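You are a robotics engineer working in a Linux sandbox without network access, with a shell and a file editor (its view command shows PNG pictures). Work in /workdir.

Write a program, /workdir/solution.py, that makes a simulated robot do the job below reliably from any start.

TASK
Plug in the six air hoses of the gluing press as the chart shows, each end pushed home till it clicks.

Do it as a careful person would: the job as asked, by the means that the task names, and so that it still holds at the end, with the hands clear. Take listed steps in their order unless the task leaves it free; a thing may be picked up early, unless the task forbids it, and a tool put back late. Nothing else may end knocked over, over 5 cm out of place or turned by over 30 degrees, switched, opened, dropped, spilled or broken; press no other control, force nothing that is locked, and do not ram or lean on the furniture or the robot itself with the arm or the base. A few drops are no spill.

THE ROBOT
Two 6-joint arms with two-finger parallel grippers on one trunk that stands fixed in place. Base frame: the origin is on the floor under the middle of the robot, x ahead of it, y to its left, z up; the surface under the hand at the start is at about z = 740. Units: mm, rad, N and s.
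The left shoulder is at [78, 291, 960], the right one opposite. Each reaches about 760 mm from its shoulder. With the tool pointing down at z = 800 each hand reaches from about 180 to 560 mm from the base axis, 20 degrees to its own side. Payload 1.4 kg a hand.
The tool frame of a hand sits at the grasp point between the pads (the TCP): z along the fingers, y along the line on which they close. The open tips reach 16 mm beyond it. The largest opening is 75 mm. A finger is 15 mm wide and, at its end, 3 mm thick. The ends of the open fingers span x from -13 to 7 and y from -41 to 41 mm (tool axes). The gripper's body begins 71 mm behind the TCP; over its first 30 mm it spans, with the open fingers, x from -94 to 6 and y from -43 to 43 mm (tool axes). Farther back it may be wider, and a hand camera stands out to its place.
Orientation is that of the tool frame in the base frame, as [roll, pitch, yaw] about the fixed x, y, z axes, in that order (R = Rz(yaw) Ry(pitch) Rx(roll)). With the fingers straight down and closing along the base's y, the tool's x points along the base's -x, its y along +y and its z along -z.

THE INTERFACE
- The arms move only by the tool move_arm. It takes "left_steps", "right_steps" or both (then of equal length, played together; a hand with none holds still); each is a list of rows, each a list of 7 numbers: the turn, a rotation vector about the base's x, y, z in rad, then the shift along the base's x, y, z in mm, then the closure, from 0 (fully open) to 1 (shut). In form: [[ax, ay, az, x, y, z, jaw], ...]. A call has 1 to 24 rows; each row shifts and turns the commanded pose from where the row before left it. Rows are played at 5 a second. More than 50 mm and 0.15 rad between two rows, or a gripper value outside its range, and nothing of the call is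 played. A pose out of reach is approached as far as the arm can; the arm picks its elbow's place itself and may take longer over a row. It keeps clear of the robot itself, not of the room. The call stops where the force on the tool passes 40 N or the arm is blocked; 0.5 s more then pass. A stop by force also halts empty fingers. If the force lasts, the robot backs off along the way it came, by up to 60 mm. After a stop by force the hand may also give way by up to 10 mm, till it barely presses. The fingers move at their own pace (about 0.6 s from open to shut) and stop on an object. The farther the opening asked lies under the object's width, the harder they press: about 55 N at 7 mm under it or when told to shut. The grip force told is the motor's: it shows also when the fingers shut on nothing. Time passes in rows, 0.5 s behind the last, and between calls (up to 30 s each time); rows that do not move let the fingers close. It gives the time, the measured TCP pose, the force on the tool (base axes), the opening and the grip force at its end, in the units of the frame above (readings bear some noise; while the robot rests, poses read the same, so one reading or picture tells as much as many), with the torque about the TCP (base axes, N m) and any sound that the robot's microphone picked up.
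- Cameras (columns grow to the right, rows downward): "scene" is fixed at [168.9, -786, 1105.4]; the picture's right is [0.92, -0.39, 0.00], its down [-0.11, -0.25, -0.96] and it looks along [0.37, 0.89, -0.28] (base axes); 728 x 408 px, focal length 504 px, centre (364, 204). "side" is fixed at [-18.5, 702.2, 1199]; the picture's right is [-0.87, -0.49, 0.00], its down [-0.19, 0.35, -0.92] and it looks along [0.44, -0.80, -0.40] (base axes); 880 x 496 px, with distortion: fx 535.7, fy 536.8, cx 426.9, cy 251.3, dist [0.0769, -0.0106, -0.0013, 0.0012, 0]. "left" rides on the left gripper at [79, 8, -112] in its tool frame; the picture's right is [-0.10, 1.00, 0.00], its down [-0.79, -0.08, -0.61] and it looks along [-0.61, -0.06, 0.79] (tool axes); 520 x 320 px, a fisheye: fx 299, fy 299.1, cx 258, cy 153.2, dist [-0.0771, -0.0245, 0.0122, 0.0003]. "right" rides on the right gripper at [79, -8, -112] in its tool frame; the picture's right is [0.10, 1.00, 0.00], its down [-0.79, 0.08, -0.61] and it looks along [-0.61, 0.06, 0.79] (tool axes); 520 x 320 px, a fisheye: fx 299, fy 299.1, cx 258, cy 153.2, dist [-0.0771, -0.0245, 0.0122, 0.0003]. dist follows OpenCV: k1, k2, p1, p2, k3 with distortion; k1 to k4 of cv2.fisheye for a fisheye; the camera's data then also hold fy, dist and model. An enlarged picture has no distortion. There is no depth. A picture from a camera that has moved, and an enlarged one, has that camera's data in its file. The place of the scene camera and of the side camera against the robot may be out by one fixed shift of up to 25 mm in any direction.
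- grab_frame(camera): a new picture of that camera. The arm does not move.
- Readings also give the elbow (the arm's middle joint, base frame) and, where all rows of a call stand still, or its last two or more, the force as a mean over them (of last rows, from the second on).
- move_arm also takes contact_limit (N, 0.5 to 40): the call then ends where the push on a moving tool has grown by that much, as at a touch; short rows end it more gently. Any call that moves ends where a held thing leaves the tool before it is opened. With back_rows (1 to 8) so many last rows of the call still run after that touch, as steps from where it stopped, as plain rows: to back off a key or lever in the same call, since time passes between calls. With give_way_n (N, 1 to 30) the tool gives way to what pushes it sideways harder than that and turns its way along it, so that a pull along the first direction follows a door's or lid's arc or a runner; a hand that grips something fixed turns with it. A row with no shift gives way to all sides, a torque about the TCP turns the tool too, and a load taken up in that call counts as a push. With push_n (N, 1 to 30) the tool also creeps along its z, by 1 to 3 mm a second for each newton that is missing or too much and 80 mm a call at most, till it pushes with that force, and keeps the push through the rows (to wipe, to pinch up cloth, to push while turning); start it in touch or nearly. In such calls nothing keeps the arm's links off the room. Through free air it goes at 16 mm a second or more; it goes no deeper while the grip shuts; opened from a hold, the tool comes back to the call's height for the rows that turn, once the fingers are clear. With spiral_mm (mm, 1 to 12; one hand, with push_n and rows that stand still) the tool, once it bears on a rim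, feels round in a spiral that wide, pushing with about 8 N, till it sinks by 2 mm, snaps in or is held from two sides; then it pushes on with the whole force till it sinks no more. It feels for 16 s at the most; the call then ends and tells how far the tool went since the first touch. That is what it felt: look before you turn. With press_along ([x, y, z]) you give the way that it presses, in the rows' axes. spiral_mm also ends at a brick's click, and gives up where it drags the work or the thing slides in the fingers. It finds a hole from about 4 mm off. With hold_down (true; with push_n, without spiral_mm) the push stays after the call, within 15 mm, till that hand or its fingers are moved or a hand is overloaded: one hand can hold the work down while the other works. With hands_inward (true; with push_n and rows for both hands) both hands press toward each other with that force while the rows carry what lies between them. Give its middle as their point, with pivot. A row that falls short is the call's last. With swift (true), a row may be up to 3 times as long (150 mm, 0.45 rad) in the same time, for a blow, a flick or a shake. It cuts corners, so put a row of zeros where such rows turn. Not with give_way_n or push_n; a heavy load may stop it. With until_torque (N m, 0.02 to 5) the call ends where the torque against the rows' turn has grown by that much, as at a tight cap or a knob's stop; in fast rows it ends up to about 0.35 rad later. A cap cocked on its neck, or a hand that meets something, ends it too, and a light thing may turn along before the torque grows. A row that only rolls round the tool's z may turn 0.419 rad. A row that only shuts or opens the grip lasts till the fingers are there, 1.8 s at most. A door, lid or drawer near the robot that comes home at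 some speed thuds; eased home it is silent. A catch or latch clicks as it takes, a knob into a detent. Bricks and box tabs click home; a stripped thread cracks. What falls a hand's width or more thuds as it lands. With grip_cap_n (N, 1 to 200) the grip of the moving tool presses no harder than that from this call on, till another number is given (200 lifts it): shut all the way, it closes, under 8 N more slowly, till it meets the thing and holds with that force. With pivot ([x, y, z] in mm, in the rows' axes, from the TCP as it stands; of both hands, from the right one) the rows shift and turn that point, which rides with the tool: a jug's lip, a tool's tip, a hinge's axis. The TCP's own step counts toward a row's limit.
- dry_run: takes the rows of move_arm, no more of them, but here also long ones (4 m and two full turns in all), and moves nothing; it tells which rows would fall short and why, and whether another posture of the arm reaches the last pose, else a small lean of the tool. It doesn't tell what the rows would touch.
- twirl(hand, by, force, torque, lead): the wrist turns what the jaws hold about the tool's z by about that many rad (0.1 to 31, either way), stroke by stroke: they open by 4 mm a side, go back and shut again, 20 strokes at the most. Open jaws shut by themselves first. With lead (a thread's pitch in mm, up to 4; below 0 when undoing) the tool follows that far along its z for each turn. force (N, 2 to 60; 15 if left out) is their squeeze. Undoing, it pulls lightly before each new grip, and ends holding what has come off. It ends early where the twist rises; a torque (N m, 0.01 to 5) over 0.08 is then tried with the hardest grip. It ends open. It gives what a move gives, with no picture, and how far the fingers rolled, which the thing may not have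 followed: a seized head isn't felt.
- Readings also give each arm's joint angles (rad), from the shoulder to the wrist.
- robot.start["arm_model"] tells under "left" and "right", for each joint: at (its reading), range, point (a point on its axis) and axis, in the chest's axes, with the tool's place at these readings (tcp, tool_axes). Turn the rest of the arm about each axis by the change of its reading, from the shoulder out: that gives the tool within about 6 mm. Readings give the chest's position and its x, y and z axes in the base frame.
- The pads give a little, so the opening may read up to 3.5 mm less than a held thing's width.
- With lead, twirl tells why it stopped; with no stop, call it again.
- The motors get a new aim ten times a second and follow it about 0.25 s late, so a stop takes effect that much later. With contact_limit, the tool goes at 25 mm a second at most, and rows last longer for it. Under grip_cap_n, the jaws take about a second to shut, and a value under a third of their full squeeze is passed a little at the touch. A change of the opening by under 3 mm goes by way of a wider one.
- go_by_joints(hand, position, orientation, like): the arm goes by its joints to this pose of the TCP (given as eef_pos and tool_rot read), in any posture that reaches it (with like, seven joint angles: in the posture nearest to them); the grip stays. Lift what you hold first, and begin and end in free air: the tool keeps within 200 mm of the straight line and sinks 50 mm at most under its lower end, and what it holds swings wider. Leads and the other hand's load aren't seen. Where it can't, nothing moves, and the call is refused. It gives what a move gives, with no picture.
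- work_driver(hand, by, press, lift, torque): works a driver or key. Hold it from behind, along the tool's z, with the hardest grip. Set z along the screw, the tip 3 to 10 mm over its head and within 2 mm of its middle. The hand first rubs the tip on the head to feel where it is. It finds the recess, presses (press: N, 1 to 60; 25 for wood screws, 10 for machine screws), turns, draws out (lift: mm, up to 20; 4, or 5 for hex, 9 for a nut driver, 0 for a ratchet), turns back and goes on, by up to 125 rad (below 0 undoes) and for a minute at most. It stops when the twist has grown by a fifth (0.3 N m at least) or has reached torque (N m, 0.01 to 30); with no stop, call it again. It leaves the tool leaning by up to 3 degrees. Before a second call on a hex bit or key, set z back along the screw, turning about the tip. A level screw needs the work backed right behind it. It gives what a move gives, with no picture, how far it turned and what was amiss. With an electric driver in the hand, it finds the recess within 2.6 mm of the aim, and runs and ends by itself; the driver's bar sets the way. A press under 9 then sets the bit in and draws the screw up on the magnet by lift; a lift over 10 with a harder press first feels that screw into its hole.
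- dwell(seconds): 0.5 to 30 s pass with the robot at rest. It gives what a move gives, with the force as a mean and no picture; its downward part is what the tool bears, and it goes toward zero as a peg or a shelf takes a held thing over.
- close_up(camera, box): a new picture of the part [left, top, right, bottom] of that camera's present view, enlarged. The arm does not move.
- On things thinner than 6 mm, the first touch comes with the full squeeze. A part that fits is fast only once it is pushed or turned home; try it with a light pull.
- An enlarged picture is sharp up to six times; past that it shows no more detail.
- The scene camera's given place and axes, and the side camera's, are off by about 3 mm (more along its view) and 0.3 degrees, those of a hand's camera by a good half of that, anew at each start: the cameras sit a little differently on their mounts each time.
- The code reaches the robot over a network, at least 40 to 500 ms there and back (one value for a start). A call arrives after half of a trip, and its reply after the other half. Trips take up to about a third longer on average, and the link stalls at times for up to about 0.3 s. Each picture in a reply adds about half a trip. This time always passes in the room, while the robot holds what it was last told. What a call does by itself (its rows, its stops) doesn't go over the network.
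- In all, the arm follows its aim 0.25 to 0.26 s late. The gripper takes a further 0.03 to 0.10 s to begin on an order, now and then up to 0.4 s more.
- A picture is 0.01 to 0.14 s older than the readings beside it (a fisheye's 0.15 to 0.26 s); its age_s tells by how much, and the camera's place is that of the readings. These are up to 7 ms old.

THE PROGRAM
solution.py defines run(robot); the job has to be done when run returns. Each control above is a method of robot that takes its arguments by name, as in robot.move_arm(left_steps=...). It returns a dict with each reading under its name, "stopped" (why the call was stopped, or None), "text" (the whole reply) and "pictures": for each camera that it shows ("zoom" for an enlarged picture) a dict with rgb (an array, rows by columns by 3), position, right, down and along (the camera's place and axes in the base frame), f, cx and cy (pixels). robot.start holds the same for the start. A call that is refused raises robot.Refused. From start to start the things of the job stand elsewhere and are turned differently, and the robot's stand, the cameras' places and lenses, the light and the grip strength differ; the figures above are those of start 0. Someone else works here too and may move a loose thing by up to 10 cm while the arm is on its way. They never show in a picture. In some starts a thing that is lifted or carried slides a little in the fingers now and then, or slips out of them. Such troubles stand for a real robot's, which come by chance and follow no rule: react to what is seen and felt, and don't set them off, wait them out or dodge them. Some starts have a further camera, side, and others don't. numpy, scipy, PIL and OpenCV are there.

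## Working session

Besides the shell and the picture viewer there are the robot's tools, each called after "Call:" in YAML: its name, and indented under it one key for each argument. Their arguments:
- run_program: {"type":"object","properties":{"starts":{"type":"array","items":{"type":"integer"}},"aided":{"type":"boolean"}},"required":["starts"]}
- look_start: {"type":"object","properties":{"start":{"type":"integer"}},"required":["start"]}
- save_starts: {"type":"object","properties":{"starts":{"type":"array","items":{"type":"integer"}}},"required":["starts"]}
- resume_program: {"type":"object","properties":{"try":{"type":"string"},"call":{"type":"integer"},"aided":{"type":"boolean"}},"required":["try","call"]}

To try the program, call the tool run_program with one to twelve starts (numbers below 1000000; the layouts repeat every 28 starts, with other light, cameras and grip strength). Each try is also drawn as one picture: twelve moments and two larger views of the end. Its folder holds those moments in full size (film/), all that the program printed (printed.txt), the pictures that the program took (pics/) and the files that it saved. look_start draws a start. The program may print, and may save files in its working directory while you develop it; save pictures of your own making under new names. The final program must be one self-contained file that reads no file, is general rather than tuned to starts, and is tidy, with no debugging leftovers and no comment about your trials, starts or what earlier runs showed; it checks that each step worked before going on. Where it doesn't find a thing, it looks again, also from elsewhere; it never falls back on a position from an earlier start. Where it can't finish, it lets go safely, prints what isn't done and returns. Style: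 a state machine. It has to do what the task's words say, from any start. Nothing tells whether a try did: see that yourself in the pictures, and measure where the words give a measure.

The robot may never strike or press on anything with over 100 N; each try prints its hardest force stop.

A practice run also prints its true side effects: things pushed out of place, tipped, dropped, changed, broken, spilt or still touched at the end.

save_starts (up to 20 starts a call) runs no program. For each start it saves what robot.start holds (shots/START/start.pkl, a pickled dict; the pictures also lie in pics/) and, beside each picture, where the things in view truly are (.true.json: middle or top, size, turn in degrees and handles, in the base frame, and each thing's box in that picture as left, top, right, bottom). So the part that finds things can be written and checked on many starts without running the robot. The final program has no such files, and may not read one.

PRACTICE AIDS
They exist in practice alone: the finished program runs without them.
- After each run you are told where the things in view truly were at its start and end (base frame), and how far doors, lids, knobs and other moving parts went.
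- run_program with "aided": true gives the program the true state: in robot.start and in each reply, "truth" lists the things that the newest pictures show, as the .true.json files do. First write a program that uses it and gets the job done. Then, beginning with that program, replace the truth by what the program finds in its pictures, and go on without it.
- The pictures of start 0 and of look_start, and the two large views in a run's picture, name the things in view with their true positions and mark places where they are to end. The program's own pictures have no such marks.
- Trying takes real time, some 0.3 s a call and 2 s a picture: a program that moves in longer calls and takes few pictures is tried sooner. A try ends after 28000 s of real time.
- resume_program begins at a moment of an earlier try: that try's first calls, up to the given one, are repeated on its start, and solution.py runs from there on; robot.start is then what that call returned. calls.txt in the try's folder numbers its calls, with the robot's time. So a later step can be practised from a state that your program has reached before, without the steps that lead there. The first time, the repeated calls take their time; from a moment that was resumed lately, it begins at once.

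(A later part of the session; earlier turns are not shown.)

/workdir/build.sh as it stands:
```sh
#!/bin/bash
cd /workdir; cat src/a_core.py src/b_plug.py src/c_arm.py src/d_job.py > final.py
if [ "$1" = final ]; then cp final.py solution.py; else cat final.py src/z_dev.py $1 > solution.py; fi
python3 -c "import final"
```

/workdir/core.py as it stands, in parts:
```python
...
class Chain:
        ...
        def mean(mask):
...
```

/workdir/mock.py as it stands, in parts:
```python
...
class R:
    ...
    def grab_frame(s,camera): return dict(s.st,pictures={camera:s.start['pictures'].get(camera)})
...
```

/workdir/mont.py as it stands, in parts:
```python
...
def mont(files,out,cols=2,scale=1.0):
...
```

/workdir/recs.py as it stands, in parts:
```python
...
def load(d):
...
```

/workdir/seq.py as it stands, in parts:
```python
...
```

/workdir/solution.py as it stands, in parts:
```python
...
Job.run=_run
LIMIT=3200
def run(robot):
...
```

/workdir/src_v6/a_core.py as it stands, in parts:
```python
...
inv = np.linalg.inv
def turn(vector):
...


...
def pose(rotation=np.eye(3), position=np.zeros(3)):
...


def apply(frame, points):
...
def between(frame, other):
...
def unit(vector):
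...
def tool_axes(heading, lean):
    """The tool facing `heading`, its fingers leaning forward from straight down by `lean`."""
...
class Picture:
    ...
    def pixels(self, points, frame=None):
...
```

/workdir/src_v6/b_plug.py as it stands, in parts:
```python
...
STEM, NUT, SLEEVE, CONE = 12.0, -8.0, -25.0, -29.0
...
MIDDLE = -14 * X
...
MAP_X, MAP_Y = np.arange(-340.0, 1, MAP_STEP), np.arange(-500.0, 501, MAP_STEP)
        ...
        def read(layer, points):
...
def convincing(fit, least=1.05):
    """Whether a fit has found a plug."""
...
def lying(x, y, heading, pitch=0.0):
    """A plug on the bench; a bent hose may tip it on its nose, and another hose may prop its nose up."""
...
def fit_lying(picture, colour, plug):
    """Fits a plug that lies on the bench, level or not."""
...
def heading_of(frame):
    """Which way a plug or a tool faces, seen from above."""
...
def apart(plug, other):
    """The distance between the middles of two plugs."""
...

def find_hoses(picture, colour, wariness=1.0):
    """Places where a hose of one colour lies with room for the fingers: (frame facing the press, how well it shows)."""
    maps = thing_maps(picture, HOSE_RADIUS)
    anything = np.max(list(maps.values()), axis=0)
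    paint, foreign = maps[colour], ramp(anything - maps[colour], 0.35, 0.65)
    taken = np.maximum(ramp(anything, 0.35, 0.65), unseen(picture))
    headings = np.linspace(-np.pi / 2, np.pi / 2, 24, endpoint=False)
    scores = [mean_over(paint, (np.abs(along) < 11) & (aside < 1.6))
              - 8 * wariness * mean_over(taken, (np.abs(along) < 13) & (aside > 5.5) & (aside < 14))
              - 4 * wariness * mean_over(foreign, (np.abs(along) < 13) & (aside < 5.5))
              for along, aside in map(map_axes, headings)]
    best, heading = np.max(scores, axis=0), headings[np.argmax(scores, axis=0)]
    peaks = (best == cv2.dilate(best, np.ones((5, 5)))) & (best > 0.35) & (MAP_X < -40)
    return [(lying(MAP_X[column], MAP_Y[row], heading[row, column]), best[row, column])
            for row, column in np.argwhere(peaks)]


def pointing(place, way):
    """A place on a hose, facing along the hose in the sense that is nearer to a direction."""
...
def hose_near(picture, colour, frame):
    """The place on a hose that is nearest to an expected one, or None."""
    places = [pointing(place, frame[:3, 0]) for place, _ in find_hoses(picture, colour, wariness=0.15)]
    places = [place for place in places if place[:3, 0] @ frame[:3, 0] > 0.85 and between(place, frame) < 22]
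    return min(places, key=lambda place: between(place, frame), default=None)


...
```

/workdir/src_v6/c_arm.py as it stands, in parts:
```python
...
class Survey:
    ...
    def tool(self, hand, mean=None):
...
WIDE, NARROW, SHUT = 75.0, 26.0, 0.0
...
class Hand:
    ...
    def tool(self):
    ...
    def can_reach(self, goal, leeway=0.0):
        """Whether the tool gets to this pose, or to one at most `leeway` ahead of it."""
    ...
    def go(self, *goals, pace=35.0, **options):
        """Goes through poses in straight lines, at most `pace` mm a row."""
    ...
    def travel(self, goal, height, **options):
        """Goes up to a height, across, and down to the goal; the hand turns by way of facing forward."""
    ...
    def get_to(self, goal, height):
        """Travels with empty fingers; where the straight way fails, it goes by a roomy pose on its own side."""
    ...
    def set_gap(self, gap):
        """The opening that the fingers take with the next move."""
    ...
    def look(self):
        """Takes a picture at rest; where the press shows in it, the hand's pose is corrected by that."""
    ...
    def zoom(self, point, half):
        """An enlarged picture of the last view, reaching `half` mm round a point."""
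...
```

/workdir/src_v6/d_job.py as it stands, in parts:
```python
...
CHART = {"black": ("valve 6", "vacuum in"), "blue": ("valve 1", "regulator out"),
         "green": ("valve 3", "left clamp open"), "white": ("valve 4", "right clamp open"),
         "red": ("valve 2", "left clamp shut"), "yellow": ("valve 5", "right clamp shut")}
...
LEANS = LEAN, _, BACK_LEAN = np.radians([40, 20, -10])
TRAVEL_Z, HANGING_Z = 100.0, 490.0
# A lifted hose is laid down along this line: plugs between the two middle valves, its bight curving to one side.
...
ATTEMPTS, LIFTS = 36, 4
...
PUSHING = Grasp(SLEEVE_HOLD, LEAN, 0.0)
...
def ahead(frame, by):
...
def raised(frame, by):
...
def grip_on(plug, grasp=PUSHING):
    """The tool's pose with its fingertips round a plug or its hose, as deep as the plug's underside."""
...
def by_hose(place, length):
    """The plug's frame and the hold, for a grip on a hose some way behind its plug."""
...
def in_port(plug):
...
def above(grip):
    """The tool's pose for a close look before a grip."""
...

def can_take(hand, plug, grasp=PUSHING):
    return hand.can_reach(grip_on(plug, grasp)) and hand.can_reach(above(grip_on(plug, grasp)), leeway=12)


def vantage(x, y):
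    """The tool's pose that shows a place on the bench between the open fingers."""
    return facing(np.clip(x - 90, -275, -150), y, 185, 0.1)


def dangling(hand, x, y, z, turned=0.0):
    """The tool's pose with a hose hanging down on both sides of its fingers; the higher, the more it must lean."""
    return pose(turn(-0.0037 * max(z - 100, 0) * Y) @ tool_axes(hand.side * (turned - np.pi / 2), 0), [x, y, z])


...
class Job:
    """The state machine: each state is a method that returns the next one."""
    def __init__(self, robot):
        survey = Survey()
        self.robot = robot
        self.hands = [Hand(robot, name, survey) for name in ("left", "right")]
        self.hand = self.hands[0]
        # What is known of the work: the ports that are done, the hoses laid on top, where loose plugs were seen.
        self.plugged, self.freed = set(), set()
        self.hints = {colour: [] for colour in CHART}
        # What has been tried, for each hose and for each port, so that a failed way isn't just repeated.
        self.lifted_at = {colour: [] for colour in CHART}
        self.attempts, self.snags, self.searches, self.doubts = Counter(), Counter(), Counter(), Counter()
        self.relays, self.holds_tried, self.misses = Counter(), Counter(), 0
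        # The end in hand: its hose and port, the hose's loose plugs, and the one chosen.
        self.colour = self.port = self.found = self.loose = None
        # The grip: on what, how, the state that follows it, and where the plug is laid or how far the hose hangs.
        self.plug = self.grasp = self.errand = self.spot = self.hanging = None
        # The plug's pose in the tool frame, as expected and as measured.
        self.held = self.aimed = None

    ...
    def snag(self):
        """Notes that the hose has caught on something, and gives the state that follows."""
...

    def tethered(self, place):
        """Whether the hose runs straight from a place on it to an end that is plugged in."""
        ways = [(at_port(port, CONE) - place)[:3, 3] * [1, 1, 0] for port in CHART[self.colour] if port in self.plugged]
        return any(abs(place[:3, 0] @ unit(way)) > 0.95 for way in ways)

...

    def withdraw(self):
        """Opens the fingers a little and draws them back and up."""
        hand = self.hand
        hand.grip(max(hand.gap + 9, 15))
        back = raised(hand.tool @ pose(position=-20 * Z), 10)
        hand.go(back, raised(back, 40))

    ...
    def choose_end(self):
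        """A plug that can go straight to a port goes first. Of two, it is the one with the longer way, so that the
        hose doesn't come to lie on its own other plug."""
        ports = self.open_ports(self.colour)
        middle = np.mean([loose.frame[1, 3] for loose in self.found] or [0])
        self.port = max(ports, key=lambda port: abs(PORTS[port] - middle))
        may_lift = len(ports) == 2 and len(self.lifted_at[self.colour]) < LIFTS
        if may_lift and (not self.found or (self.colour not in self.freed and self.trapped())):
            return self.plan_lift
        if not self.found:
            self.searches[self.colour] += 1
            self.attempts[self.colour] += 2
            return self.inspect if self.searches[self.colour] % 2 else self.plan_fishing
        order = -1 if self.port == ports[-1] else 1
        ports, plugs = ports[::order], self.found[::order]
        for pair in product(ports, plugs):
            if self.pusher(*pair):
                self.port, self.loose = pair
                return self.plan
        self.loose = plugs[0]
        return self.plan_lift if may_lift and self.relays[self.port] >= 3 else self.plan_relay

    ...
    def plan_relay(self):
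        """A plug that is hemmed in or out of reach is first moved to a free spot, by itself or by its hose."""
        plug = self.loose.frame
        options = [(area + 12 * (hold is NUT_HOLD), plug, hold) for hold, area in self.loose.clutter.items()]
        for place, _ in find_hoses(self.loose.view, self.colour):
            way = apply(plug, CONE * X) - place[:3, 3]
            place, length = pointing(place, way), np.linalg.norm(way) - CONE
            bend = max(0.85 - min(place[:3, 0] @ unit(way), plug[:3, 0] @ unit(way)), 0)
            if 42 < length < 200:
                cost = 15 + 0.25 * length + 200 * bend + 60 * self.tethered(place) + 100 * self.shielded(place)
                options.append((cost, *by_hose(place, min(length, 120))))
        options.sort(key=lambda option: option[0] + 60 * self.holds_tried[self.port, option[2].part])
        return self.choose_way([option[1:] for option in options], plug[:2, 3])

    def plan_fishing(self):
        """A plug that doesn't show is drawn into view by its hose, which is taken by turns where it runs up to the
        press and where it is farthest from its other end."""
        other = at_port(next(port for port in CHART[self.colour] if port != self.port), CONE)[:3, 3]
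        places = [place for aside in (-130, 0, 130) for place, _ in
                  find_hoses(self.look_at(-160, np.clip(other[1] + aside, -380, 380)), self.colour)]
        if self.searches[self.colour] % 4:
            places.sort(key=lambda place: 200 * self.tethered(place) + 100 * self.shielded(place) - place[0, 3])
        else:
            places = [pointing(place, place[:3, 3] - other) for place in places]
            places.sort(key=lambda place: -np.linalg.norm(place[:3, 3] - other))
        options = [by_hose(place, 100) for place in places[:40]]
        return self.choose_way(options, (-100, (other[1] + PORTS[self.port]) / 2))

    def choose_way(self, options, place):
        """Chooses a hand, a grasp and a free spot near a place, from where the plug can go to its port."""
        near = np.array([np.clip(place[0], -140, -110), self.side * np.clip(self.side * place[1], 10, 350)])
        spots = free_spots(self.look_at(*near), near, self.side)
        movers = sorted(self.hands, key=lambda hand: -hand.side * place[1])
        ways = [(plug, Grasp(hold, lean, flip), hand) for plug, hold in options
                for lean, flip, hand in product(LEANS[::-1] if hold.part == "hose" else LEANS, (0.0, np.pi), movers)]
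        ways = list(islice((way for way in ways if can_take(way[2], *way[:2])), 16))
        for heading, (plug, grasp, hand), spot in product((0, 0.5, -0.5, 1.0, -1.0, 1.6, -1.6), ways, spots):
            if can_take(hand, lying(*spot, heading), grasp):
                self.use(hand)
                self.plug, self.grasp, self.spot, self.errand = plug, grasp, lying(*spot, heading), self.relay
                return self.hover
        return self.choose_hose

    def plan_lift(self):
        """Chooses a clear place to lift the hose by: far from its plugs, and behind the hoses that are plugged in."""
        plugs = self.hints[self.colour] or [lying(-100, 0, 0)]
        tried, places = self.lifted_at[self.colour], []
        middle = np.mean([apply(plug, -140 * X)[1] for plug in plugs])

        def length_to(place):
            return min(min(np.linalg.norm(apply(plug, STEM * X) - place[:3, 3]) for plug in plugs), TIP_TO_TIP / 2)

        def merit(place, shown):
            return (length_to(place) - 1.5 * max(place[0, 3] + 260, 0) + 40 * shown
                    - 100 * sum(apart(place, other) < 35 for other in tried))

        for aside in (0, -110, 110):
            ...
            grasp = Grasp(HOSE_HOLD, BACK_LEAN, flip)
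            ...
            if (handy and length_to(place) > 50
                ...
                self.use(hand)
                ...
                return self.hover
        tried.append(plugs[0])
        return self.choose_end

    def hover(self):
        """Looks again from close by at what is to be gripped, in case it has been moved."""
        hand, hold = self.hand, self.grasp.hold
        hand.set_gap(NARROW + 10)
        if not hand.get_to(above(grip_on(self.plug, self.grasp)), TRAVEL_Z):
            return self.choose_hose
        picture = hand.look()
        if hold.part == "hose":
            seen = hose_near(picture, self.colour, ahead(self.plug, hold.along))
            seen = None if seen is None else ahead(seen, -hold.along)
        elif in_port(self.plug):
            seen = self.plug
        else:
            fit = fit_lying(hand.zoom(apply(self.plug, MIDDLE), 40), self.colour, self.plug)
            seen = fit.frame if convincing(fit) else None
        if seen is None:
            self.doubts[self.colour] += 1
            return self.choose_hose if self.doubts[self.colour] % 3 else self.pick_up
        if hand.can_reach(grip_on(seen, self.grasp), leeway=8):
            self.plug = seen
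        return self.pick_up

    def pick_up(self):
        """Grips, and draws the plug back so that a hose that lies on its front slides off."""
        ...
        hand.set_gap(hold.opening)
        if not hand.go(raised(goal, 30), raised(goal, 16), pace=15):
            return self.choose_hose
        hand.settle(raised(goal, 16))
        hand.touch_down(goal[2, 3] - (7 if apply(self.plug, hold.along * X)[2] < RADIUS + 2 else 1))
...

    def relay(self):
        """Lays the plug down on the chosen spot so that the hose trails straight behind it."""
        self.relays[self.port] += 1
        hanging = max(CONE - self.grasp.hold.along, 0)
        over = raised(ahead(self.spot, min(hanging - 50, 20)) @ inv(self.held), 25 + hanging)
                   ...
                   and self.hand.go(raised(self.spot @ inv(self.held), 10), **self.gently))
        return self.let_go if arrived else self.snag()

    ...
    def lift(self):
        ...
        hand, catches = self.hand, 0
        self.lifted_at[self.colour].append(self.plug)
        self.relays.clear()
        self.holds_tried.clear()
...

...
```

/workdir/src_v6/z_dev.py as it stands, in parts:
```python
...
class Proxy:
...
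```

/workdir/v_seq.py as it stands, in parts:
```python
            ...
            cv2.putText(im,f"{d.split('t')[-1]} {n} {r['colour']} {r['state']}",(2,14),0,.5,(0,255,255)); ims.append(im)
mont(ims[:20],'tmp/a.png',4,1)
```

```bash
cd /workdir && python3 - <<'E'
import re,glob,numpy as np
out=[]
for d in sorted(glob.glob('runs/01[789]_*')):
    L=open(d+'/log.txt').read().split('\n')
    for i,l in enumerate(L):
        if l.startswith('PICK_UP'):
            rows=[]; j=i+1
            while L[j].startswith('   '):
                m=re.search(r'^ +(\d+) \d+s \w (\d+) \[(.*?)\] at \[(.*?)\] F \[(.*?)\] gap ([\d.-]+)',L[j])
                if m: rows.append((int(m[1]),int(m[2]),np.array(m[3].split(),float),np.array(m[4].split(),float),np.array(m[5].split(),float),float(m[6])))
                j+=1
            g=[r[5] for r in rows if r[1]==1 and not r[2].any()]
            out.append((rows[0][4][2],d[-3:],rows[0][0],rows[0][3],g[:1],L[j].split()[0]))
out.sort(key=lambda r:-r[0]); print(len(out))
for r in out[:22]: print(*r)
print(np.percentile([r[0] for r in out],[1,50,95,99]))
E
```

```text
699
11.9 163 1633 [-46.3  15.6  39.3] [0.0] CHOOSE_HOSE
10.5 163 1428 [-50.9  18.5  39.5] [0.0] CHOOSE_HOSE
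9.9 163 1688 [-46.2  17.   40.1] [0.0] CHOOSE_HOSE
9.7 163 1494 [-46.   16.3  42.1] [0.0] CHOOSE_HOSE
8.4 125 585 [-40.9 -39.1  34.7] [2.1] CHOOSE_HOSE
3.3 123 229 [-55.8  76.4  32.3] [14.5] RELAY
3.2 152 252 [-79.2 235.3  32.5] [14.4] RELAY
2.8 121 397 [-183.6  229.7   31.5] [13.6] CARRY
2.6 113 25 [ -81.9 -113.8   33.8] [14.3] CARRY
2.6 125 259 [-141.8  109.3   30.7] [2.5] RELAY
2.5 145 160 [-181.5  158.8   31.9] [14.8] CARRY
2.5 158 492 [-227.8 -105.3   32.2] [9.3] CHOOSE_HOSE
2.5 163 127 [-81.3 183.   32.8] [14.8] CARRY
2.5 163 880 [-251.  -191.8   33.5] [1.5] RELAY
2.4 124 292 [-117.1 -309.2   30.3] [14.5] CARRY
2.4 124 385 [-166.5   38.2   31.9] [14.5] CARRY
2.4 127 437 [-191.1  -81.9   31.6] [14.5] RELAY
2.4 149 652 [ -33.1 -254.9   57.4] [14.4] PUSH
2.4 146 496 [-28.  -95.   57.5] [14.6] YANK
2.4 152 174 [-104.1  192.8   31.4] [13.7] CARRY
2.3 143 211 [-122.1 -298.3   32.1] [14.6] CARRY
2.3 145 503 [-121.8   -7.1   32.1] [14.7] CARRY
[-0.2    1.2    2.2    2.808]
```

```bash
cd /workdir && python3 - <<'E'
import re
p='src/d_job.py'; s=open(p).read()
def rep(a,b,n=1):
    global s
    assert s.count(a)==n,(a,s.count(a))
    s=s.replace(a,b)

rep('''def can_take(hand, plug, grasp=PUSHING):
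    return hand.can_reach(grip_on(plug, grasp)) and hand.can_reach(above(grip_on(plug, grasp)), leeway=12)
''','''def drawn_back(tool, plug, hold):
    """The tool's pose with the plug drawn out from under whatever may lie on its front."""
    return pose(position=max(hold.along - STEM, -54) * unit(plug[:3, 0] * [1, 1, 0])) @ tool


def at_height(tool, z):
    """The tool's pose at another height; the higher, the more it must lean."""
    return pose(turn(-0.0037 * max(z - 100, 0) * Y) @ tool[:3, :3], [*tool[:2, 3], z])


def free_length(hold):
    """How much hose there is between the fingers and the plug."""
    return max(CONE - hold.along, 0)


def aloft(tool, hold):
    """The tool's pose high enough for the plug to swing clear of the bench."""
    return at_height(tool, 70 + 1.3 * free_length(hold))


def can_take(hand, plug, grasp=PUSHING):
    return hand.can_reach(grip_on(plug, grasp)) and hand.can_reach(above(grip_on(plug, grasp)), leeway=12)


def can_move(hand, plug, grasp, shift):
    """Whether a hand reaches a plug on the bench, and the air over a place that far along it."""
    over = aloft(grip_on(ahead(plug, shift), grasp), grasp.hold)
    return can_take(hand, plug, grasp) and hand.can_reach(over, leeway=60)
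''')
rep('''    """The tool's pose with a hose hanging down on both sides of its fingers; the higher, the more it must lean."""
    return pose(turn(-0.0037 * max(z - 100, 0) * Y) @ tool_axes(hand.side * (turned - np.pi / 2), 0), [x, y, z])
''','''    """The tool's pose with a hose hanging down on both sides of its fingers."""
    return at_height(pose(tool_axes(hand.side * (turned - np.pi / 2), 0), [x, y, 0]), z)
''')
open(p,'w').write(s)
E
grep -n "drawn\|hanging" src/d_job.py
```

```text
54:def drawn_back(tool, plug, hold):
55:    """The tool's pose with the plug drawn out from under whatever may lie on its front."""
90:    """The tool's pose with a hose hanging down on both sides of its fingers."""
100:    """The tool's poses that lay a hanging hose down like a rope."""
125:        self.plug = self.grasp = self.errand = self.spot = self.hanging = None
329:        """A plug that doesn't show is drawn into view by its hose, which is taken by turns where it runs up to the
383:                self.hanging = TIP_TO_TIP - max(length_to(place), 120)
430:        drawn = pose(position=max(hold.along - STEM, -54) * unit(self.plug[:3, 0] * [1, 1, 0])) @ hand.tool
431:        hand.go(raised(drawn, 5), raised(drawn, 35), pace=15, **self.gently)
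437:        hanging = max(CONE - self.grasp.hold.along, 0)
438:        over = raised(ahead(self.spot, min(hanging - 50, 20)) @ inv(self.held), 25 + hanging)
439:        arrived = (self.hand.travel(over, 70 + hanging, **self.gently)
482:        """Lays the hanging hose on top of the others."""
487:        if not hand.go(*way_down(hand, self.hanging), pace=14):
```

```bash
cd /workdir && python3 - <<'E'
import re
p='src/d_job.py'; s=open(p).read()
def rep(a,b,n=1):
    global s
    assert s.count(a)==n,(a,s.count(a))
    s=s.replace(a,b)

a=s.index('def drawn_back'); b=s.index('def vantage')
s=s[:a]+'''def at_height(tool, z):
    """The tool's pose at another height; the higher, the more it must lean."""
    return pose(turn(-0.0037 * max(z - 100, 0) * Y) @ tool[:3, :3], [*tool[:2, 3], z])


def aloft(tool, hold):
    """The tool's pose high enough for a plug in this hold to swing clear of the bench."""
    return at_height(tool, 70 + 1.3 * max(CONE - hold.along, 0))


def drawn_back(plug, hold):
    """A plug drawn out from under whatever may lie on its front."""
    return pose(position=max(hold.along - STEM, -54) * unit(plug[:3, 0] * [1, 1, 0])) @ plug


def run_up(spot, hold):
    """From where a plug is brought down to a spot: one that sticks out from behind, one that hangs from ahead."""
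    return ahead(spot, max(CONE - hold.along, 0) - 50)


def can_take(hand, plug, grasp=PUSHING, by_way_of=drawn_back):
    """Whether a hand reaches a plug, and the places that it passes before and after."""
    grip, passed = grip_on(plug, grasp), grip_on(by_way_of(plug, grasp.hold), grasp)
    return (hand.can_reach(grip) and hand.can_reach(above(grip), leeway=12)
            and hand.can_reach(aloft(passed, grasp.hold), leeway=90))


'''+s[b:]

rep('''        self.lifted_at = {colour: [] for colour in CHART}
        self.attempts, self.snags, self.searches, self.doubts = Counter(), Counter(), Counter(), Counter()
        self.relays, self.holds_tried, self.misses = Counter(), Counter(), 0
''','''        self.tried_at = {colour: [] for colour in CHART}
        self.attempts, self.snags, self.searches, self.doubts = Counter(), Counter(), Counter(), Counter()
        self.lifts, self.relays, self.holds_tried, self.misses = Counter(), Counter(), Counter(), 0
''')
rep('''    def tethered(self, place):''','''    def tries_at(self, place):
        """How often the fingers have been sent to about this place for the hose."""
        return sum(between(place, other) < 25 for other in self.tried_at[self.colour])

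    def tethered(self, place):''')
rep("may_lift = len(ports) == 2 and len(self.lifted_at[self.colour]) < LIFTS","may_lift = len(ports) == 2 and self.lifts[self.colour] < LIFTS")
rep('''        options.sort(key=lambda option: option[0] + 60 * self.holds_tried[self.port, option[2].part])
''','''        options.sort(key=lambda option: option[0] + 35 * self.holds_tried[self.port, option[2].part]
                     + 50 * self.tries_at(ahead(option[1], option[2].along)))
''')
rep('''            places.sort(key=lambda place: -np.linalg.norm(place[:3, 3] - other))
        options = [by_hose(place, 100) for place in places[:40]]
''','''            places.sort(key=lambda place: -np.linalg.norm(place[:3, 3] - other))
        options = [by_hose(place, 100) for place in sorted(places[:40], key=self.tries_at)]
''')
rep("            if can_take(hand, lying(*spot, heading), grasp):","            if can_take(hand, lying(*spot, heading), grasp, run_up):")
rep('''        tried, places = self.lifted_at[self.colour], []
        middle = np.mean([apply(plug, -140 * X)[1] for plug in plugs])
''','''        middle, places = np.mean([apply(plug, -140 * X)[1] for plug in plugs]), []
''')
rep('''            return (length_to(place) - 1.5 * max(place[0, 3] + 260, 0) + 40 * shown
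                    - 100 * sum(apart(place, other) < 35 for other in tried))
''','''            return length_to(place) - 1.5 * max(place[0, 3] + 260, 0) + 40 * shown - 100 * self.tries_at(place)
''')
rep('''        tried.append(plugs[0])
''','''        self.lifts[self.colour] += 1
''')
rep('''        self.lifted_at[self.colour].append(self.plug)
''','''        self.lifts[self.colour] += 1
''')
a=s.index('    def hover(self):'); b=s.index('    def pick_up(self):')
s=s[:a]+'''    def hover(self):
        """Looks again from close by at what is to be gripped, and follows it if it lies elsewhere."""
        hand, hold = self.hand, self.grasp.hold
        self.tried_at[self.colour].append(ahead(self.plug, hold.along))
        hand.set_gap(NARROW + 10)
        for _ in range(3):
            if not hand.get_to(above(grip_on(self.plug, self.grasp)), TRAVEL_Z):
                break
            seen = self.close_look()
            if seen is None:
                self.doubts[self.colour] += 1
                return self.choose_hose if self.doubts[self.colour] % 3 else self.pick_up
            near = between(ahead(seen, hold.along), ahead(self.plug, hold.along)) < 14
            if hand.can_reach(grip_on(seen, self.grasp), leeway=8):
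                self.plug = seen
            if near:
                return self.pick_up
            if self.plug is not seen:
                break
        return self.choose_hose

'''+s[b:]
rep('''    def withdraw(self):''','''    def close_look(self):
        """Where the plug that is to be gripped shows in a new picture, or None."""
        picture, along = self.hand.look(), self.grasp.hold.along
        if self.grasp.hold.part == "hose":
            place = hose_near(picture, self.colour, ahead(self.plug, along))
            return None if place is None else ahead(place, -along)
        if in_port(self.plug):
            return self.plug
        fit = fit_lying(self.hand.zoom(apply(self.plug, MIDDLE), 40), self.colour, self.plug)
        return fit.frame if convincing(fit) else None

    def withdraw(self):''')
rep('''        if not hand.go(raised(goal, 30), raised(goal, 16), pace=15):
            return self.choose_hose
''','''        unloaded = hand.force[2]
        arrived = hand.go(raised(goal, 30), raised(goal, 16), pace=15)
        if not arrived or (hand.force[2] > unloaded + 6 and hand.tool[2, 3] > goal[2, 3] + 20):
            hand.go(above(goal))
            return self.choose_hose
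''')
rep('''        drawn = pose(position=max(hold.along - STEM, -54) * unit(self.plug[:3, 0] * [1, 1, 0])) @ hand.tool
''','''        drawn = drawn_back(self.plug, hold) @ inv(self.aimed)
''')
a=s.index('        self.relays[self.port] += 1\n'); b=s.index('        return self.let_go if arrived else self.snag()')
s=s[:a]+'''        hand, hold = self.hand, self.grasp.hold
        self.relays[self.port] += 1
        arrived = (hand.go(aloft(hand.tool, hold), **self.gently)
                   and hand.travel(aloft(run_up(self.spot, hold) @ inv(self.held), hold), 0, **self.gently)
                   and hand.go(raised(self.spot @ inv(self.held), 10), **self.gently))
'''+s[b:]
open(p,'w').write(s)

p='src/b_plug.py'; s=open(p).read()
rep('''    """The place on a hose that is nearest to an expected one, or None."""
    places = [pointing(place, frame[:3, 0]) for place, _ in find_hoses(picture, colour, wariness=0.15)]
    places = [place for place in places if place[:3, 0] @ frame[:3, 0] > 0.85 and between(place, frame) < 22]
''','''    """The place on a hose that is nearest to an expected one, or None. One that lies on others may be well aside."""
    places = [pointing(place, frame[:3, 0]) for place, _ in find_hoses(picture, colour, wariness=0.15)]
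    places = [place for place in places if place[:3, 0] @ frame[:3, 0] > 0.75
              and np.all(np.abs(apply(inv(frame), place[:3, 3])[:2]) < [22, 45])]
''')
open(p,'w').write(s)
E
./build.sh && cat > t_near.py <<'E'
from recs import *
ims=[]
for d in sys.argv[1:]:
    P,F=load(d); L=open(d+'/log.txt').read().split('\n')
    for i,l in enumerate(L):
        m=re.match(r'HOVER .* (\w+) try \d+ t=\d+ n=(\d+) hose (-?\d+) lean (-?\d+) flip (\d) (\w+) \((\S+) (\S+) \S+ h(\S+) p',l)
        if not m: continue
        n=min((k for k in P if k>int(m[2])),default=None)
        if n is None or P[n]['state']!='hover': continue
        f=ahead(lying(float(m[7]),float(m[8]),np.radians(float(m[9]))),float(m[3])); p=picture(P[n])
        s=hose_near(p,m[1],f); nxt=next(x.split()[0] for x in L[i+1:] if re.match('[A-Z]',x))
        rel=None if s is None else np.r_[apply(inv(f),s[:3,3])[:2],np.degrees(heading_of(s)-heading_of(f))].round()
        if rel is None or np.hypot(*rel[:2])>10 or nxt!='PICK_UP':
            print(d[-3:],n,m[1],m[3],rel,nxt)
            im=cv2.imread(P[n]['file']); im=np.clip(im*min(2.,125/np.median(im)),0,255).astype(np.uint8)
            for g,c in((f,(0,0,255)),(s,(255,0,255))):
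                if g is not None: cv2.line(im,*[tuple(int(v) for v in p.pixels(apply(g,[a,0,-4.7]))) for a in(-10,10)],c,2)
            im=im[::-1,::-1][110:,70:-70].copy(); cv2.putText(im,f'{d[-3:]} {n} {m[1]}',(2,14),0,.5,(0,255,255)); ims.append(im)
mont(ims[:20],'tmp/a.png',4,1)
E
python3 t_near.py runs/017_* runs/018_* runs/019_*
```

```text
114 418 yellow 0 [17. -0. -0.] PICK_UP
124 202 green 0 [-10.   1.   0.] PICK_UP
124 779 yellow -87 None CHOOSE_HOSE
129 503 yellow -79 None CHOOSE_HOSE
129 520 yellow -85 [ 4. 10. -8.] PICK_UP
133 149 green 0 [ 10.   1. -23.] PICK_UP
140 192 green -50 None CHOOSE_HOSE
140 203 green -47 None CHOOSE_HOSE
140 214 green -47 None PICK_UP
140 429 yellow 0 None CHOOSE_HOSE
140 441 yellow 0 [-15.  -2.   8.] PICK_UP
153 187 green -47 [-18.  -2.  -0.] PICK_UP
163 435 yellow 0 [-10.  -1.   0.] PICK_UP
163 698 yellow -100 None CHOOSE_HOSE
163 1317 white -120 [-3. 30. -8.] CHOOSE_HOSE
163 1327 white -120 [  2.  40. -23.] CHOOSE_HOSE
163 1337 white -120 [ 11.  32. -23.] PICK_UP
163 1352 white -120 [ 12.  30. -15.] CHOOSE_HOSE
163 1362 white -120 [ 14.  29. -15.] CHOOSE_HOSE
163 1372 white -120 [ 17.  33. -23.] PICK_UP
163 1513 white -120 [-7. 27. 15.] PICK_UP
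163 1528 white -120 [-3. 26. 15.] CHOOSE_HOSE
163 1538 white -120 [-6. 27. 15.] CHOOSE_HOSE
163 1548 white -120 [-2. 29.  0.] PICK_UP
163 1564 white -120 [-4. 28.  0.] CHOOSE_HOSE
163 1575 white -120 [-7. 27. 15.] CHOOSE_HOSE
163 1585 white -120 [-5. 28.  8.] PICK_UP
163 1600 white -120 [ 1. 29.  0.] CHOOSE_HOSE
163 1736 white -120 [-4. 27. 15.] CHOOSE_HOSE
163 1746 white -120 [-6. 27. 15.] PICK_UP
163 1761 white -120 [-6. 27.  8.] CHOOSE_HOSE
163 1771 white -120 [-7. 27.  8.] CHOOSE_HOSE
163 1781 white -120 [-3. 26. 15.] PICK_UP
163 1797 white -120 [-14.  22.  23.] CHOOSE_HOSE
```

View /workdir/tmp/a.png

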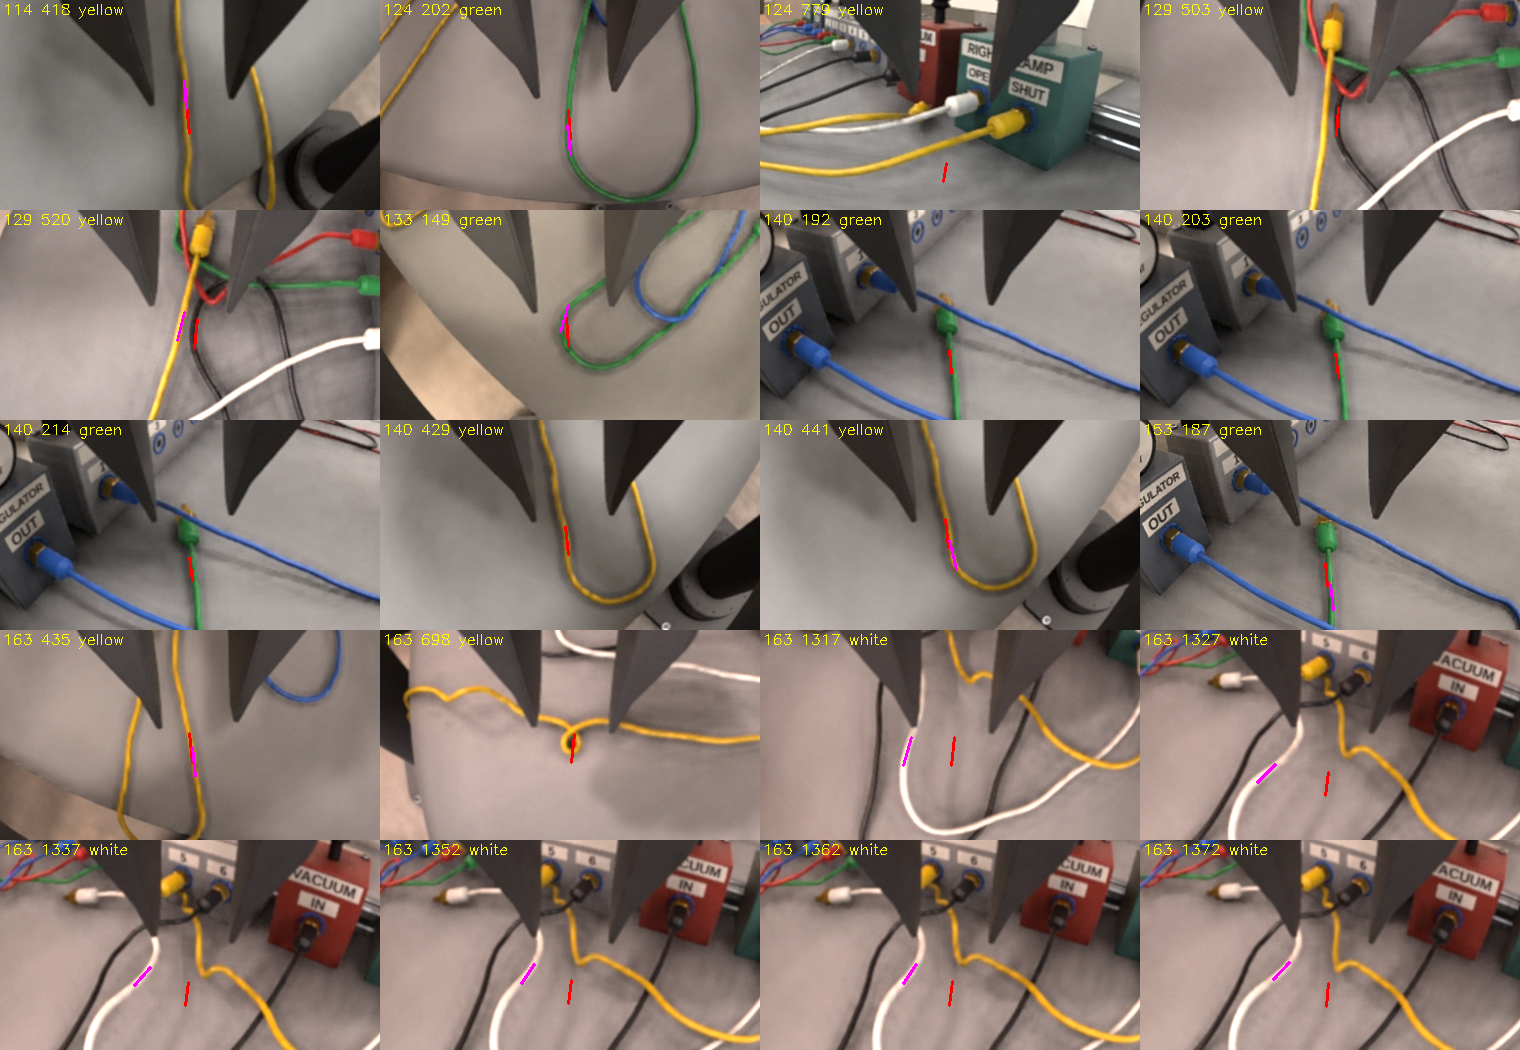

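```bash
cd /workdir && python3 - <<'E'
p='src/b_plug.py'; s=open(p).read()
def rep(a,b,n=1):
    global s
    assert s.count(a)==n,(a,s.count(a))
    s=s.replace(a,b)
rep('''def find_hoses(picture, colour, wariness=1.0):
    """Places where a hose of one colour lies with room for the fingers: (frame facing the press, how well it shows)."""
''','''def find_hoses(picture, colour, choosy=True):
    """The best places on a hose of one colour with room for the fingers, or else all places where it shows:
    (frame facing the press, how well it shows)."""
    wariness, margin = (1.0, 0.0) if choosy else (0.15, 0.05)
''')
rep("peaks = (best == cv2.dilate(best, np.ones((5, 5)))) & (best > 0.35) & (MAP_X < -40)","peaks = (best >= cv2.dilate(best, np.ones((5, 5))) - margin) & (best > 0.35) & (MAP_X < -40)")
rep("find_hoses(picture, colour, wariness=0.15)","find_hoses(picture, colour, choosy=False)")
open(p,'w').write(s)
E
./build.sh; python3 t_near.py runs/017_* runs/018_* runs/019_*
```

```text
124 779 yellow -87 [ 11.  28. -38.] CHOOSE_HOSE
129 503 yellow -79 [2. 7. 0.] CHOOSE_HOSE
129 520 yellow -85 [ 1. 10. -8.] PICK_UP
140 192 green -50 [-0. -1. -0.] CHOOSE_HOSE
140 203 green -47 [ 0. -2. -0.] CHOOSE_HOSE
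140 429 yellow 0 [-2.  0.  1.] CHOOSE_HOSE
163 698 yellow -100 [ 2.  3. -1.] CHOOSE_HOSE
163 1317 white -120 [ 3. 29. -8.] CHOOSE_HOSE
163 1327 white -120 [ 17.  32. -23.] CHOOSE_HOSE
163 1337 white -120 [ 15.  29. -15.] PICK_UP
163 1352 white -120 [ 12.  30. -15.] CHOOSE_HOSE
163 1362 white -120 [ 12.  30. -15.] CHOOSE_HOSE
163 1372 white -120 [ 19.  32. -23.] PICK_UP
163 1513 white -120 [-9. 26. 15.] PICK_UP
163 1528 white -120 [-14.  22.  23.] CHOOSE_HOSE
163 1538 white -120 [-7. 26. 15.] CHOOSE_HOSE
163 1548 white -120 [ 4. 29.  0.] PICK_UP
163 1564 white -120 [-6. 27.  0.] CHOOSE_HOSE
163 1575 white -120 [-4. 27. 15.] CHOOSE_HOSE
163 1585 white -120 [-3. 28.  8.] PICK_UP
163 1600 white -120 [-4. 28.  8.] CHOOSE_HOSE
163 1736 white -120 [-7. 26. 15.] CHOOSE_HOSE
163 1746 white -120 [-7. 26. 15.] PICK_UP
163 1761 white -120 [-3. 26.  8.] CHOOSE_HOSE
163 1771 white -120 [-4. 27.  8.] CHOOSE_HOSE
163 1781 white -120 [-4. 25. 15.] PICK_UP
163 1797 white -120 [-9. 23. 23.] CHOOSE_HOSE
```

```bash
cd /workdir && python3 - <<'E'
p='src/d_job.py'; s=open(p).read()
def rep(a,b,n=1):
    global s
    assert s.count(a)==n,(a,s.count(a))
    s=s.replace(a,b)
rep('''        picture, along = self.hand.look(), self.grasp.hold.along
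        if self.grasp.hold.part == "hose":
            place = hose_near(picture, self.colour, ahead(self.plug, along))
            return None if place is None else ahead(place, -along)
''','''        picture, hold = self.hand.look(), self.grasp.hold
        if hold.part == "hose":
            planned = ahead(self.plug, hold.along)
            place = hose_near(picture, self.colour, planned)
            if place is None or (self.tethered(place) and between(place, planned) > NEAR):
                return None
            return ahead(place, -hold.along)
''')
rep("ahead(self.plug, hold.along)) < 14","ahead(self.plug, hold.along)) < NEAR")
rep("TRAVEL_Z, HANGING_Z = 100.0, 490.0","TRAVEL_Z, HANGING_Z, NEAR = 100.0, 490.0, 14.0")
open(p,'w').write(s)
E
cat > src/x_resume.py <<'E'

# experiment: go on from a moment with plugs in place
_gb=Job.get_bearings
def get_bearings(self):
    _gb(self); self.freed=set(CHART); return self.inspect
Job.get_bearings=get_bearings
E
./build.sh; for a in "0 0" "1 0.3" "2 0.6" "3 0.9" "4 0.5" "5 1"; do (timeout 500 python3 mock.py $a 2>&1 | sort | uniq -c | sort -rn | head -8 | cut -c1-150); done; nproc
```

```text
      1 t 568 []
      1 t 726 []
      1 The black hose has slipped out of the fingers.
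      2 The yellow hose has slipped out of the fingers.
      2 The white hose has slipped out of the fingers.
      1 t 995 []
      2 The green hose has slipped out of the fingers.
      1 unreachable left find_ends 661 h-0 [0.6 1.2 0.5 1.5 1.5 0.6]
      1 t 1428 []
      1 The yellow hose has slipped out of the fingers.
      1 The white hose has slipped out of the fingers.
      1 The red hose has slipped out of the fingers.
      1 The blue hose has slipped out of the fingers.
      1 The black hose has slipped out of the fingers.
      2 The red hose has slipped out of the fingers.
      1 t 1000 []
      1 The yellow hose has slipped out of the fingers.
      1 The green hose has slipped out of the fingers.
      5 The blue hose has slipped out of the fingers.
      5 The black hose has slipped out of the fingers.
      4 The red hose has slipped out of the fingers.
      4 The green hose has slipped out of the fingers.
      3 The yellow hose has slipped out of the fingers.
      3 The white hose has slipped out of the fingers.
      1 unreachable left lift 1654 h-91 [-0.5 -0.3  2.1  0.8  1.3 -2. ]
      1 unreachable left lift 1654 h-90 [-0.5 -0.2  2.2  0.8  1.4 -2. ]
2
```

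```bash
cd /workdir && sed -n '1303,1310p;500,506p' runs/019_start163/calls.txt | cut -c1-140; ./build.sh src/x_resume.py; sed -i 's/^LIMIT=3200/LIMIT=3600/' solution.py
```

```text
500 802.4 s move_arm
501 803.4 s move_arm
502 804.7 s move_arm
503 805.7 s move_arm
504 806.9 s move_arm
505 810.3 s move_arm
506 811.3 s dwell
1303 1894.8 s move_arm
1304 1895.8 s move_arm
1305 1897.2 s move_arm
1306 1898.1 s move_arm
1307 1899.3 s move_arm
1308 1902.7 s move_arm
1309 1903.8 s dwell
1310 1903.8 s grab_frame
```

Call:
resume_program:
  try: "019_start163"
  call: 1307

```text
start 163: the program crashed; ended at 1899 s after 0 calls; force stops 0; side effects: none; picture: runs/020_start163/film.png
truly, at the start (base frame, mm): yellow air hose middle [274.0, 159.0, 744.0]; yellow hose plug middle [390.0, 226.0, 747.0], turned -71.0 degrees; yellow hose plug middle [401.0, 172.0, 747.0], turned -70.0 degrees; blue air hose middle [339.0, 146.0, 747.0]; blue hose plug middle [470.0, 170.0, 747.0], turned -97.0 degrees; blue hose plug middle [459.0, 116.0, 747.0], turned -98.0 degrees; green air hose middle [345.0, 111.0, 743.0]; green hose plug middle [464.0, 59.0, 747.0], turned -124.0 degrees; green hose plug middle [434.0, 14.0, 747.0], turned -123.0 degrees; black air hose middle [300.0, -65.0, 743.0]; black hose plug middle [427.0, -37.0, 747.0], turned -90.0 degrees; black hose plug middle [428.0, -91.0, 747.0], turned -90.0 degrees; red air hose middle [277.0, -244.0, 745.0]; red hose plug middle [385.0, -169.0, 747.0], turned -65.0 degrees; red hose plug middle [402.0, -219.0, 747.0], turned -65.0 degrees; white air hose middle [337.0, -274.0, 743.0]
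truly, at the end (base frame, mm): yellow air hose middle [475.0, -159.0, 764.0]; yellow hose plug middle [526.0, -305.0, 772.0], turned -92.0 degrees; yellow hose plug middle [526.0, -67.0, 772.0], turned -90.0 degrees; blue air hose middle [402.0, 129.0, 759.0]; blue hose plug middle [526.0, 162.0, 772.0], turned -90.0 degrees; blue hose plug middle [526.0, 85.0, 772.0], turned -90.0 degrees; green air hose middle [447.0, 146.0, 758.0]; green hose plug middle [526.0, 9.0, 772.0], turned -91.0 degrees; green hose plug middle [526.0, 285.0, 772.0], turned -89.0 degrees; black air hose middle [405.0, -135.0, 753.0]; black hose plug middle [526.0, -105.0, 772.0], turned -91.0 degrees; black hose plug middle [526.0, -182.0, 772.0], turned -90.0 degrees; red air hose middle [452.0, 130.0, 766.0]; red hose plug middle [526.0, 47.0, 772.0], turned -94.0 degrees; red hose plug middle [526.0, 245.0, 772.0], turned 90.0 degrees; white air hose middle [434.0, -149.0, 765.0]
Traceback (most recent call last):
  File "solution.py", line 1483, in run
    Job(Proxy(robot)).run()
    ~~~^^^^^^^^^^^^^^
  File "solution.py", line 921, in __init__
    self.hands = [Hand(robot, name, survey) for name in ("left", "right")]
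                  ~~~~^^^^^^^^^^^^^^^^^^^^^
  File "solution.py", line 684, in __init__
    self.view = Picture(robot.start["pictures"][name])
                        ~~~~~~~~~~~~~~~~~~~~~~~^^^^^^
KeyError: 'left'
```

```bash
cd /workdir && cat >> src/x_resume.py <<'E'
def run(robot):
    p=Proxy(robot); p.start=dict(robot.start)
    p.start['pictures']={n:robot.grab_frame(camera=n)['pictures'][n] for n in('left','right')}
    _REC.extend(dict(kind='pic',n=-k,zoom=False,state='') for k in(2,1))
    Job(p).run()
LIMIT=3600
E
./build.sh src/x_resume.py
```

```text
(no output)
```

Call:
resume_program:
  try: "019_start163"
  call: 1307

```text
start 163: the program ran to its end; ended at 2087 s after 120 calls; force stops 0; side effects: none; picture: runs/021_start163/film.png
truly, at the start (base frame, mm): yellow air hose middle [274.0, 159.0, 744.0]; yellow hose plug middle [390.0, 226.0, 747.0], turned -71.0 degrees; yellow hose plug middle [401.0, 172.0, 747.0], turned -70.0 degrees; blue air hose middle [339.0, 146.0, 747.0]; blue hose plug middle [470.0, 170.0, 747.0], turned -97.0 degrees; blue hose plug middle [459.0, 116.0, 747.0], turned -98.0 degrees; green air hose middle [345.0, 111.0, 743.0]; green hose plug middle [464.0, 59.0, 747.0], turned -124.0 degrees; green hose plug middle [434.0, 14.0, 747.0], turned -123.0 degrees; black air hose middle [300.0, -65.0, 743.0]; black hose plug middle [427.0, -37.0, 747.0], turned -90.0 degrees; black hose plug middle [428.0, -91.0, 747.0], turned -90.0 degrees; red air hose middle [277.0, -244.0, 745.0]; red hose plug middle [385.0, -169.0, 747.0], turned -65.0 degrees; red hose plug middle [402.0, -219.0, 747.0], turned -65.0 degrees; white air hose middle [337.0, -274.0, 743.0]
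truly, at the end (base frame, mm): yellow air hose middle [474.0, -157.0, 763.0]; yellow hose plug middle [526.0, -305.0, 772.0], turned -92.0 degrees; yellow hose plug middle [526.0, -67.0, 772.0], turned -90.0 degrees; blue air hose middle [402.0, 129.0, 759.0]; blue hose plug middle [526.0, 162.0, 772.0], turned -90.0 degrees; blue hose plug middle [526.0, 85.0, 772.0], turned -90.0 degrees; green air hose middle [447.0, 146.0, 758.0]; green hose plug middle [526.0, 9.0, 772.0], turned -91.0 degrees; green hose plug middle [526.0, 285.0, 772.0], turned -89.0 degrees; black air hose middle [406.0, -134.0, 753.0]; black hose plug middle [526.0, -105.0, 772.0], turned -90.0 degrees; black hose plug middle [526.0, -182.0, 772.0], turned -90.0 degrees; red air hose middle [452.0, 130.0, 766.0]; red hose plug middle [526.0, 47.0, 772.0], turned -94.0 degrees; red hose plug middle [526.0, 245.0, 772.0], turned 90.0 degrees; white air hose middle [413.0, -141.0, 760.0]
```

```bash
cd /workdir; cp -r src src_v7; python3 seq.py runs/021_start163; grep -v "  fit\|^  look" runs/021_start163/log.txt | sed -n '/PLAN_RELAY/,/CARRY/p' | cut -c1-170 | head -50
```

```text
== runs/021_start163
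None #0 t0 n0: get_bearings inspect
white #1 t1970 n39: plan_relay grip(hose) relay let_go
white #2 t2060 n92: inspect finish 
 END open [] {'white': 2}
PLAN_RELAY valve 4 white try 1 t=1978 n=45 
  hoses 43 white 20
   46 1983s r 9 [  0.    1.7  -0.8 -27.3 209.3  -0.6] at [-200.9   -9.5  187.1] F [-1.5 -1.5 -0.9] gap 75.0   
HOVER valve 4 white try 1 t=1984 n=48 hose -120 lean 20 flip 0 right (31.9 -46.1 7.0 h22 p0) relay
   49 1987s r 7 [   1.7  -16.    22.1  115.7  -88.4 -113.7] at [-85.7 -97.3  70.9] F [0.2 0.5 1.5] gap 35.8   
  hoses 51 white 64
PICK_UP valve 4 white try 1 t=1988 n=51 
   52 1990s r 3 [  0.3   0.3   1.2   4.8   2.3 -38.5] at [-81.8 -95.9  33.4] F [-0.6 -0.1  0.7] gap 15.8   
   53 1992s r 11 [  0.   0.   0.   0.   0. -22.] at [-81.8 -95.7  20.1] F [ 0.6 -0.5  0.7] gap 15.8  stopped in row 10 (right hand): the force on the tool change 
   54 1993s r 1 [0. 0. 0. 0. 0. 0.] at [-82.5 -95.6  19.9] F [0.4 0.6 2.9] gap 2.2   
   55 1997s r 7 [  0.    0.    0.  -50.1 -20.2  35. ] at [-132.7 -117.5   52.1] F [-0.2 -0.2 -1.6] gap 2.2   
RELAY valve 4 white try 1 t=1997 n=55 (-97.0 13.0 7.0 h29 p0)
   56 2003s r 4 [  0.1 -18.6  -0.5  -1.5   0.1 139.1] at [-133.7 -115.5  188.9] F [2.1 0.6 0.1] gap 2.1   
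   57 2008s r 5 [ -1.9  -0.1   5.1 -38.1  91.1  -1.8] at [-169.1  -31.5  187.9] F [ 0.1 -3.4 -1.5] gap 2.1   
   58 2015s r 5 [   1.4   19.1    0.7  -35.3  -14.2 -159.7] at [-204.3  -43.3   32.7] F [-2.7 -1.6  1.2] gap 2.1   
LET_GO valve 4 white try 1 t=2015 n=58 
   59 2018s r 7 [  0.   0.   0.   0.   0. -14.] at [-204.   -42.8   20.9] F [-1.9  0.4  3.4] gap 2.1  stopped in row 7 (right hand): the force on the tool changed 
   60 2019s r 1 [0. 0. 0. 0. 0. 0.] at [-204.5  -41.2   20.8] F [-1.  -1.3  1.7] gap 15.0   
   61 2020s r 3 [ 0.   0.   0.  -6.3 -3.6 68.9] at [-211.2  -45.9   87.9] F [ 0.1 -0.6 -1.2] gap 15.0   
CHOOSE_HOSE valve 4 white try 1 t=2020 n=61 
FIND_ENDS valve 4 white try 2 t=2020 n=61 
   62 2022s r 7 [ -3.8  15.8 -28.   44.8  67.8  94.8] at [-166.7   23.4  186.9] F [-2.7 -1.7 -0.6] gap 74.7   
  found 64 white (-88.4 -54.2 7.0 h-29 p0) 
  clutter [0, 16]
CHOOSE_END valve 4 white try 2 t=2023 n=65 
PLAN valve 4 white try 2 t=2023 n=65 
HOVER valve 4 white try 2 t=2023 n=65 sleeve -18 lean 40 flip 0 right (-88.6 -53.8 7.0 h-29 p0) carry
   66 2027s r 8 [  -8.1  -31.5  -29.4   47.   -60.8 -118.6] at [-121.4  -37.2   68.5] F [-0.3 -0.6  1.4] gap 35.8   
PICK_UP valve 4 white try 2 t=2028 n=69 
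   70 2031s r 3 [ -0.5  -0.5  -0.6   9.2  -3.7 -36.6] at [-111.   -39.9   31.8] F [-1.  -0.3  1.2] gap 23.7   
   71 2033s r 11 [  0.   0.   0.   0.   0. -22.] at [-111.1  -40.2   19.6] F [-0.3 -0.1  3.1] gap 23.7  stopped in row 9 (right hand): the force on the tool changed 
   72 2034s r 1 [0. 0. 0. 0. 0. 0.] at [-110.   -40.4   19.6] F [0.7 0.6 1.9] gap 14.3   
   73 2037s r 6 [  0.1   0.2  -0.1 -27.2  15.   34.6] at [-137.9  -27.1   51.4] F [ 0.8  0.1 -2.1] gap 14.3   
CARRY valve 4 white try 2 t=2037 n=73 
```

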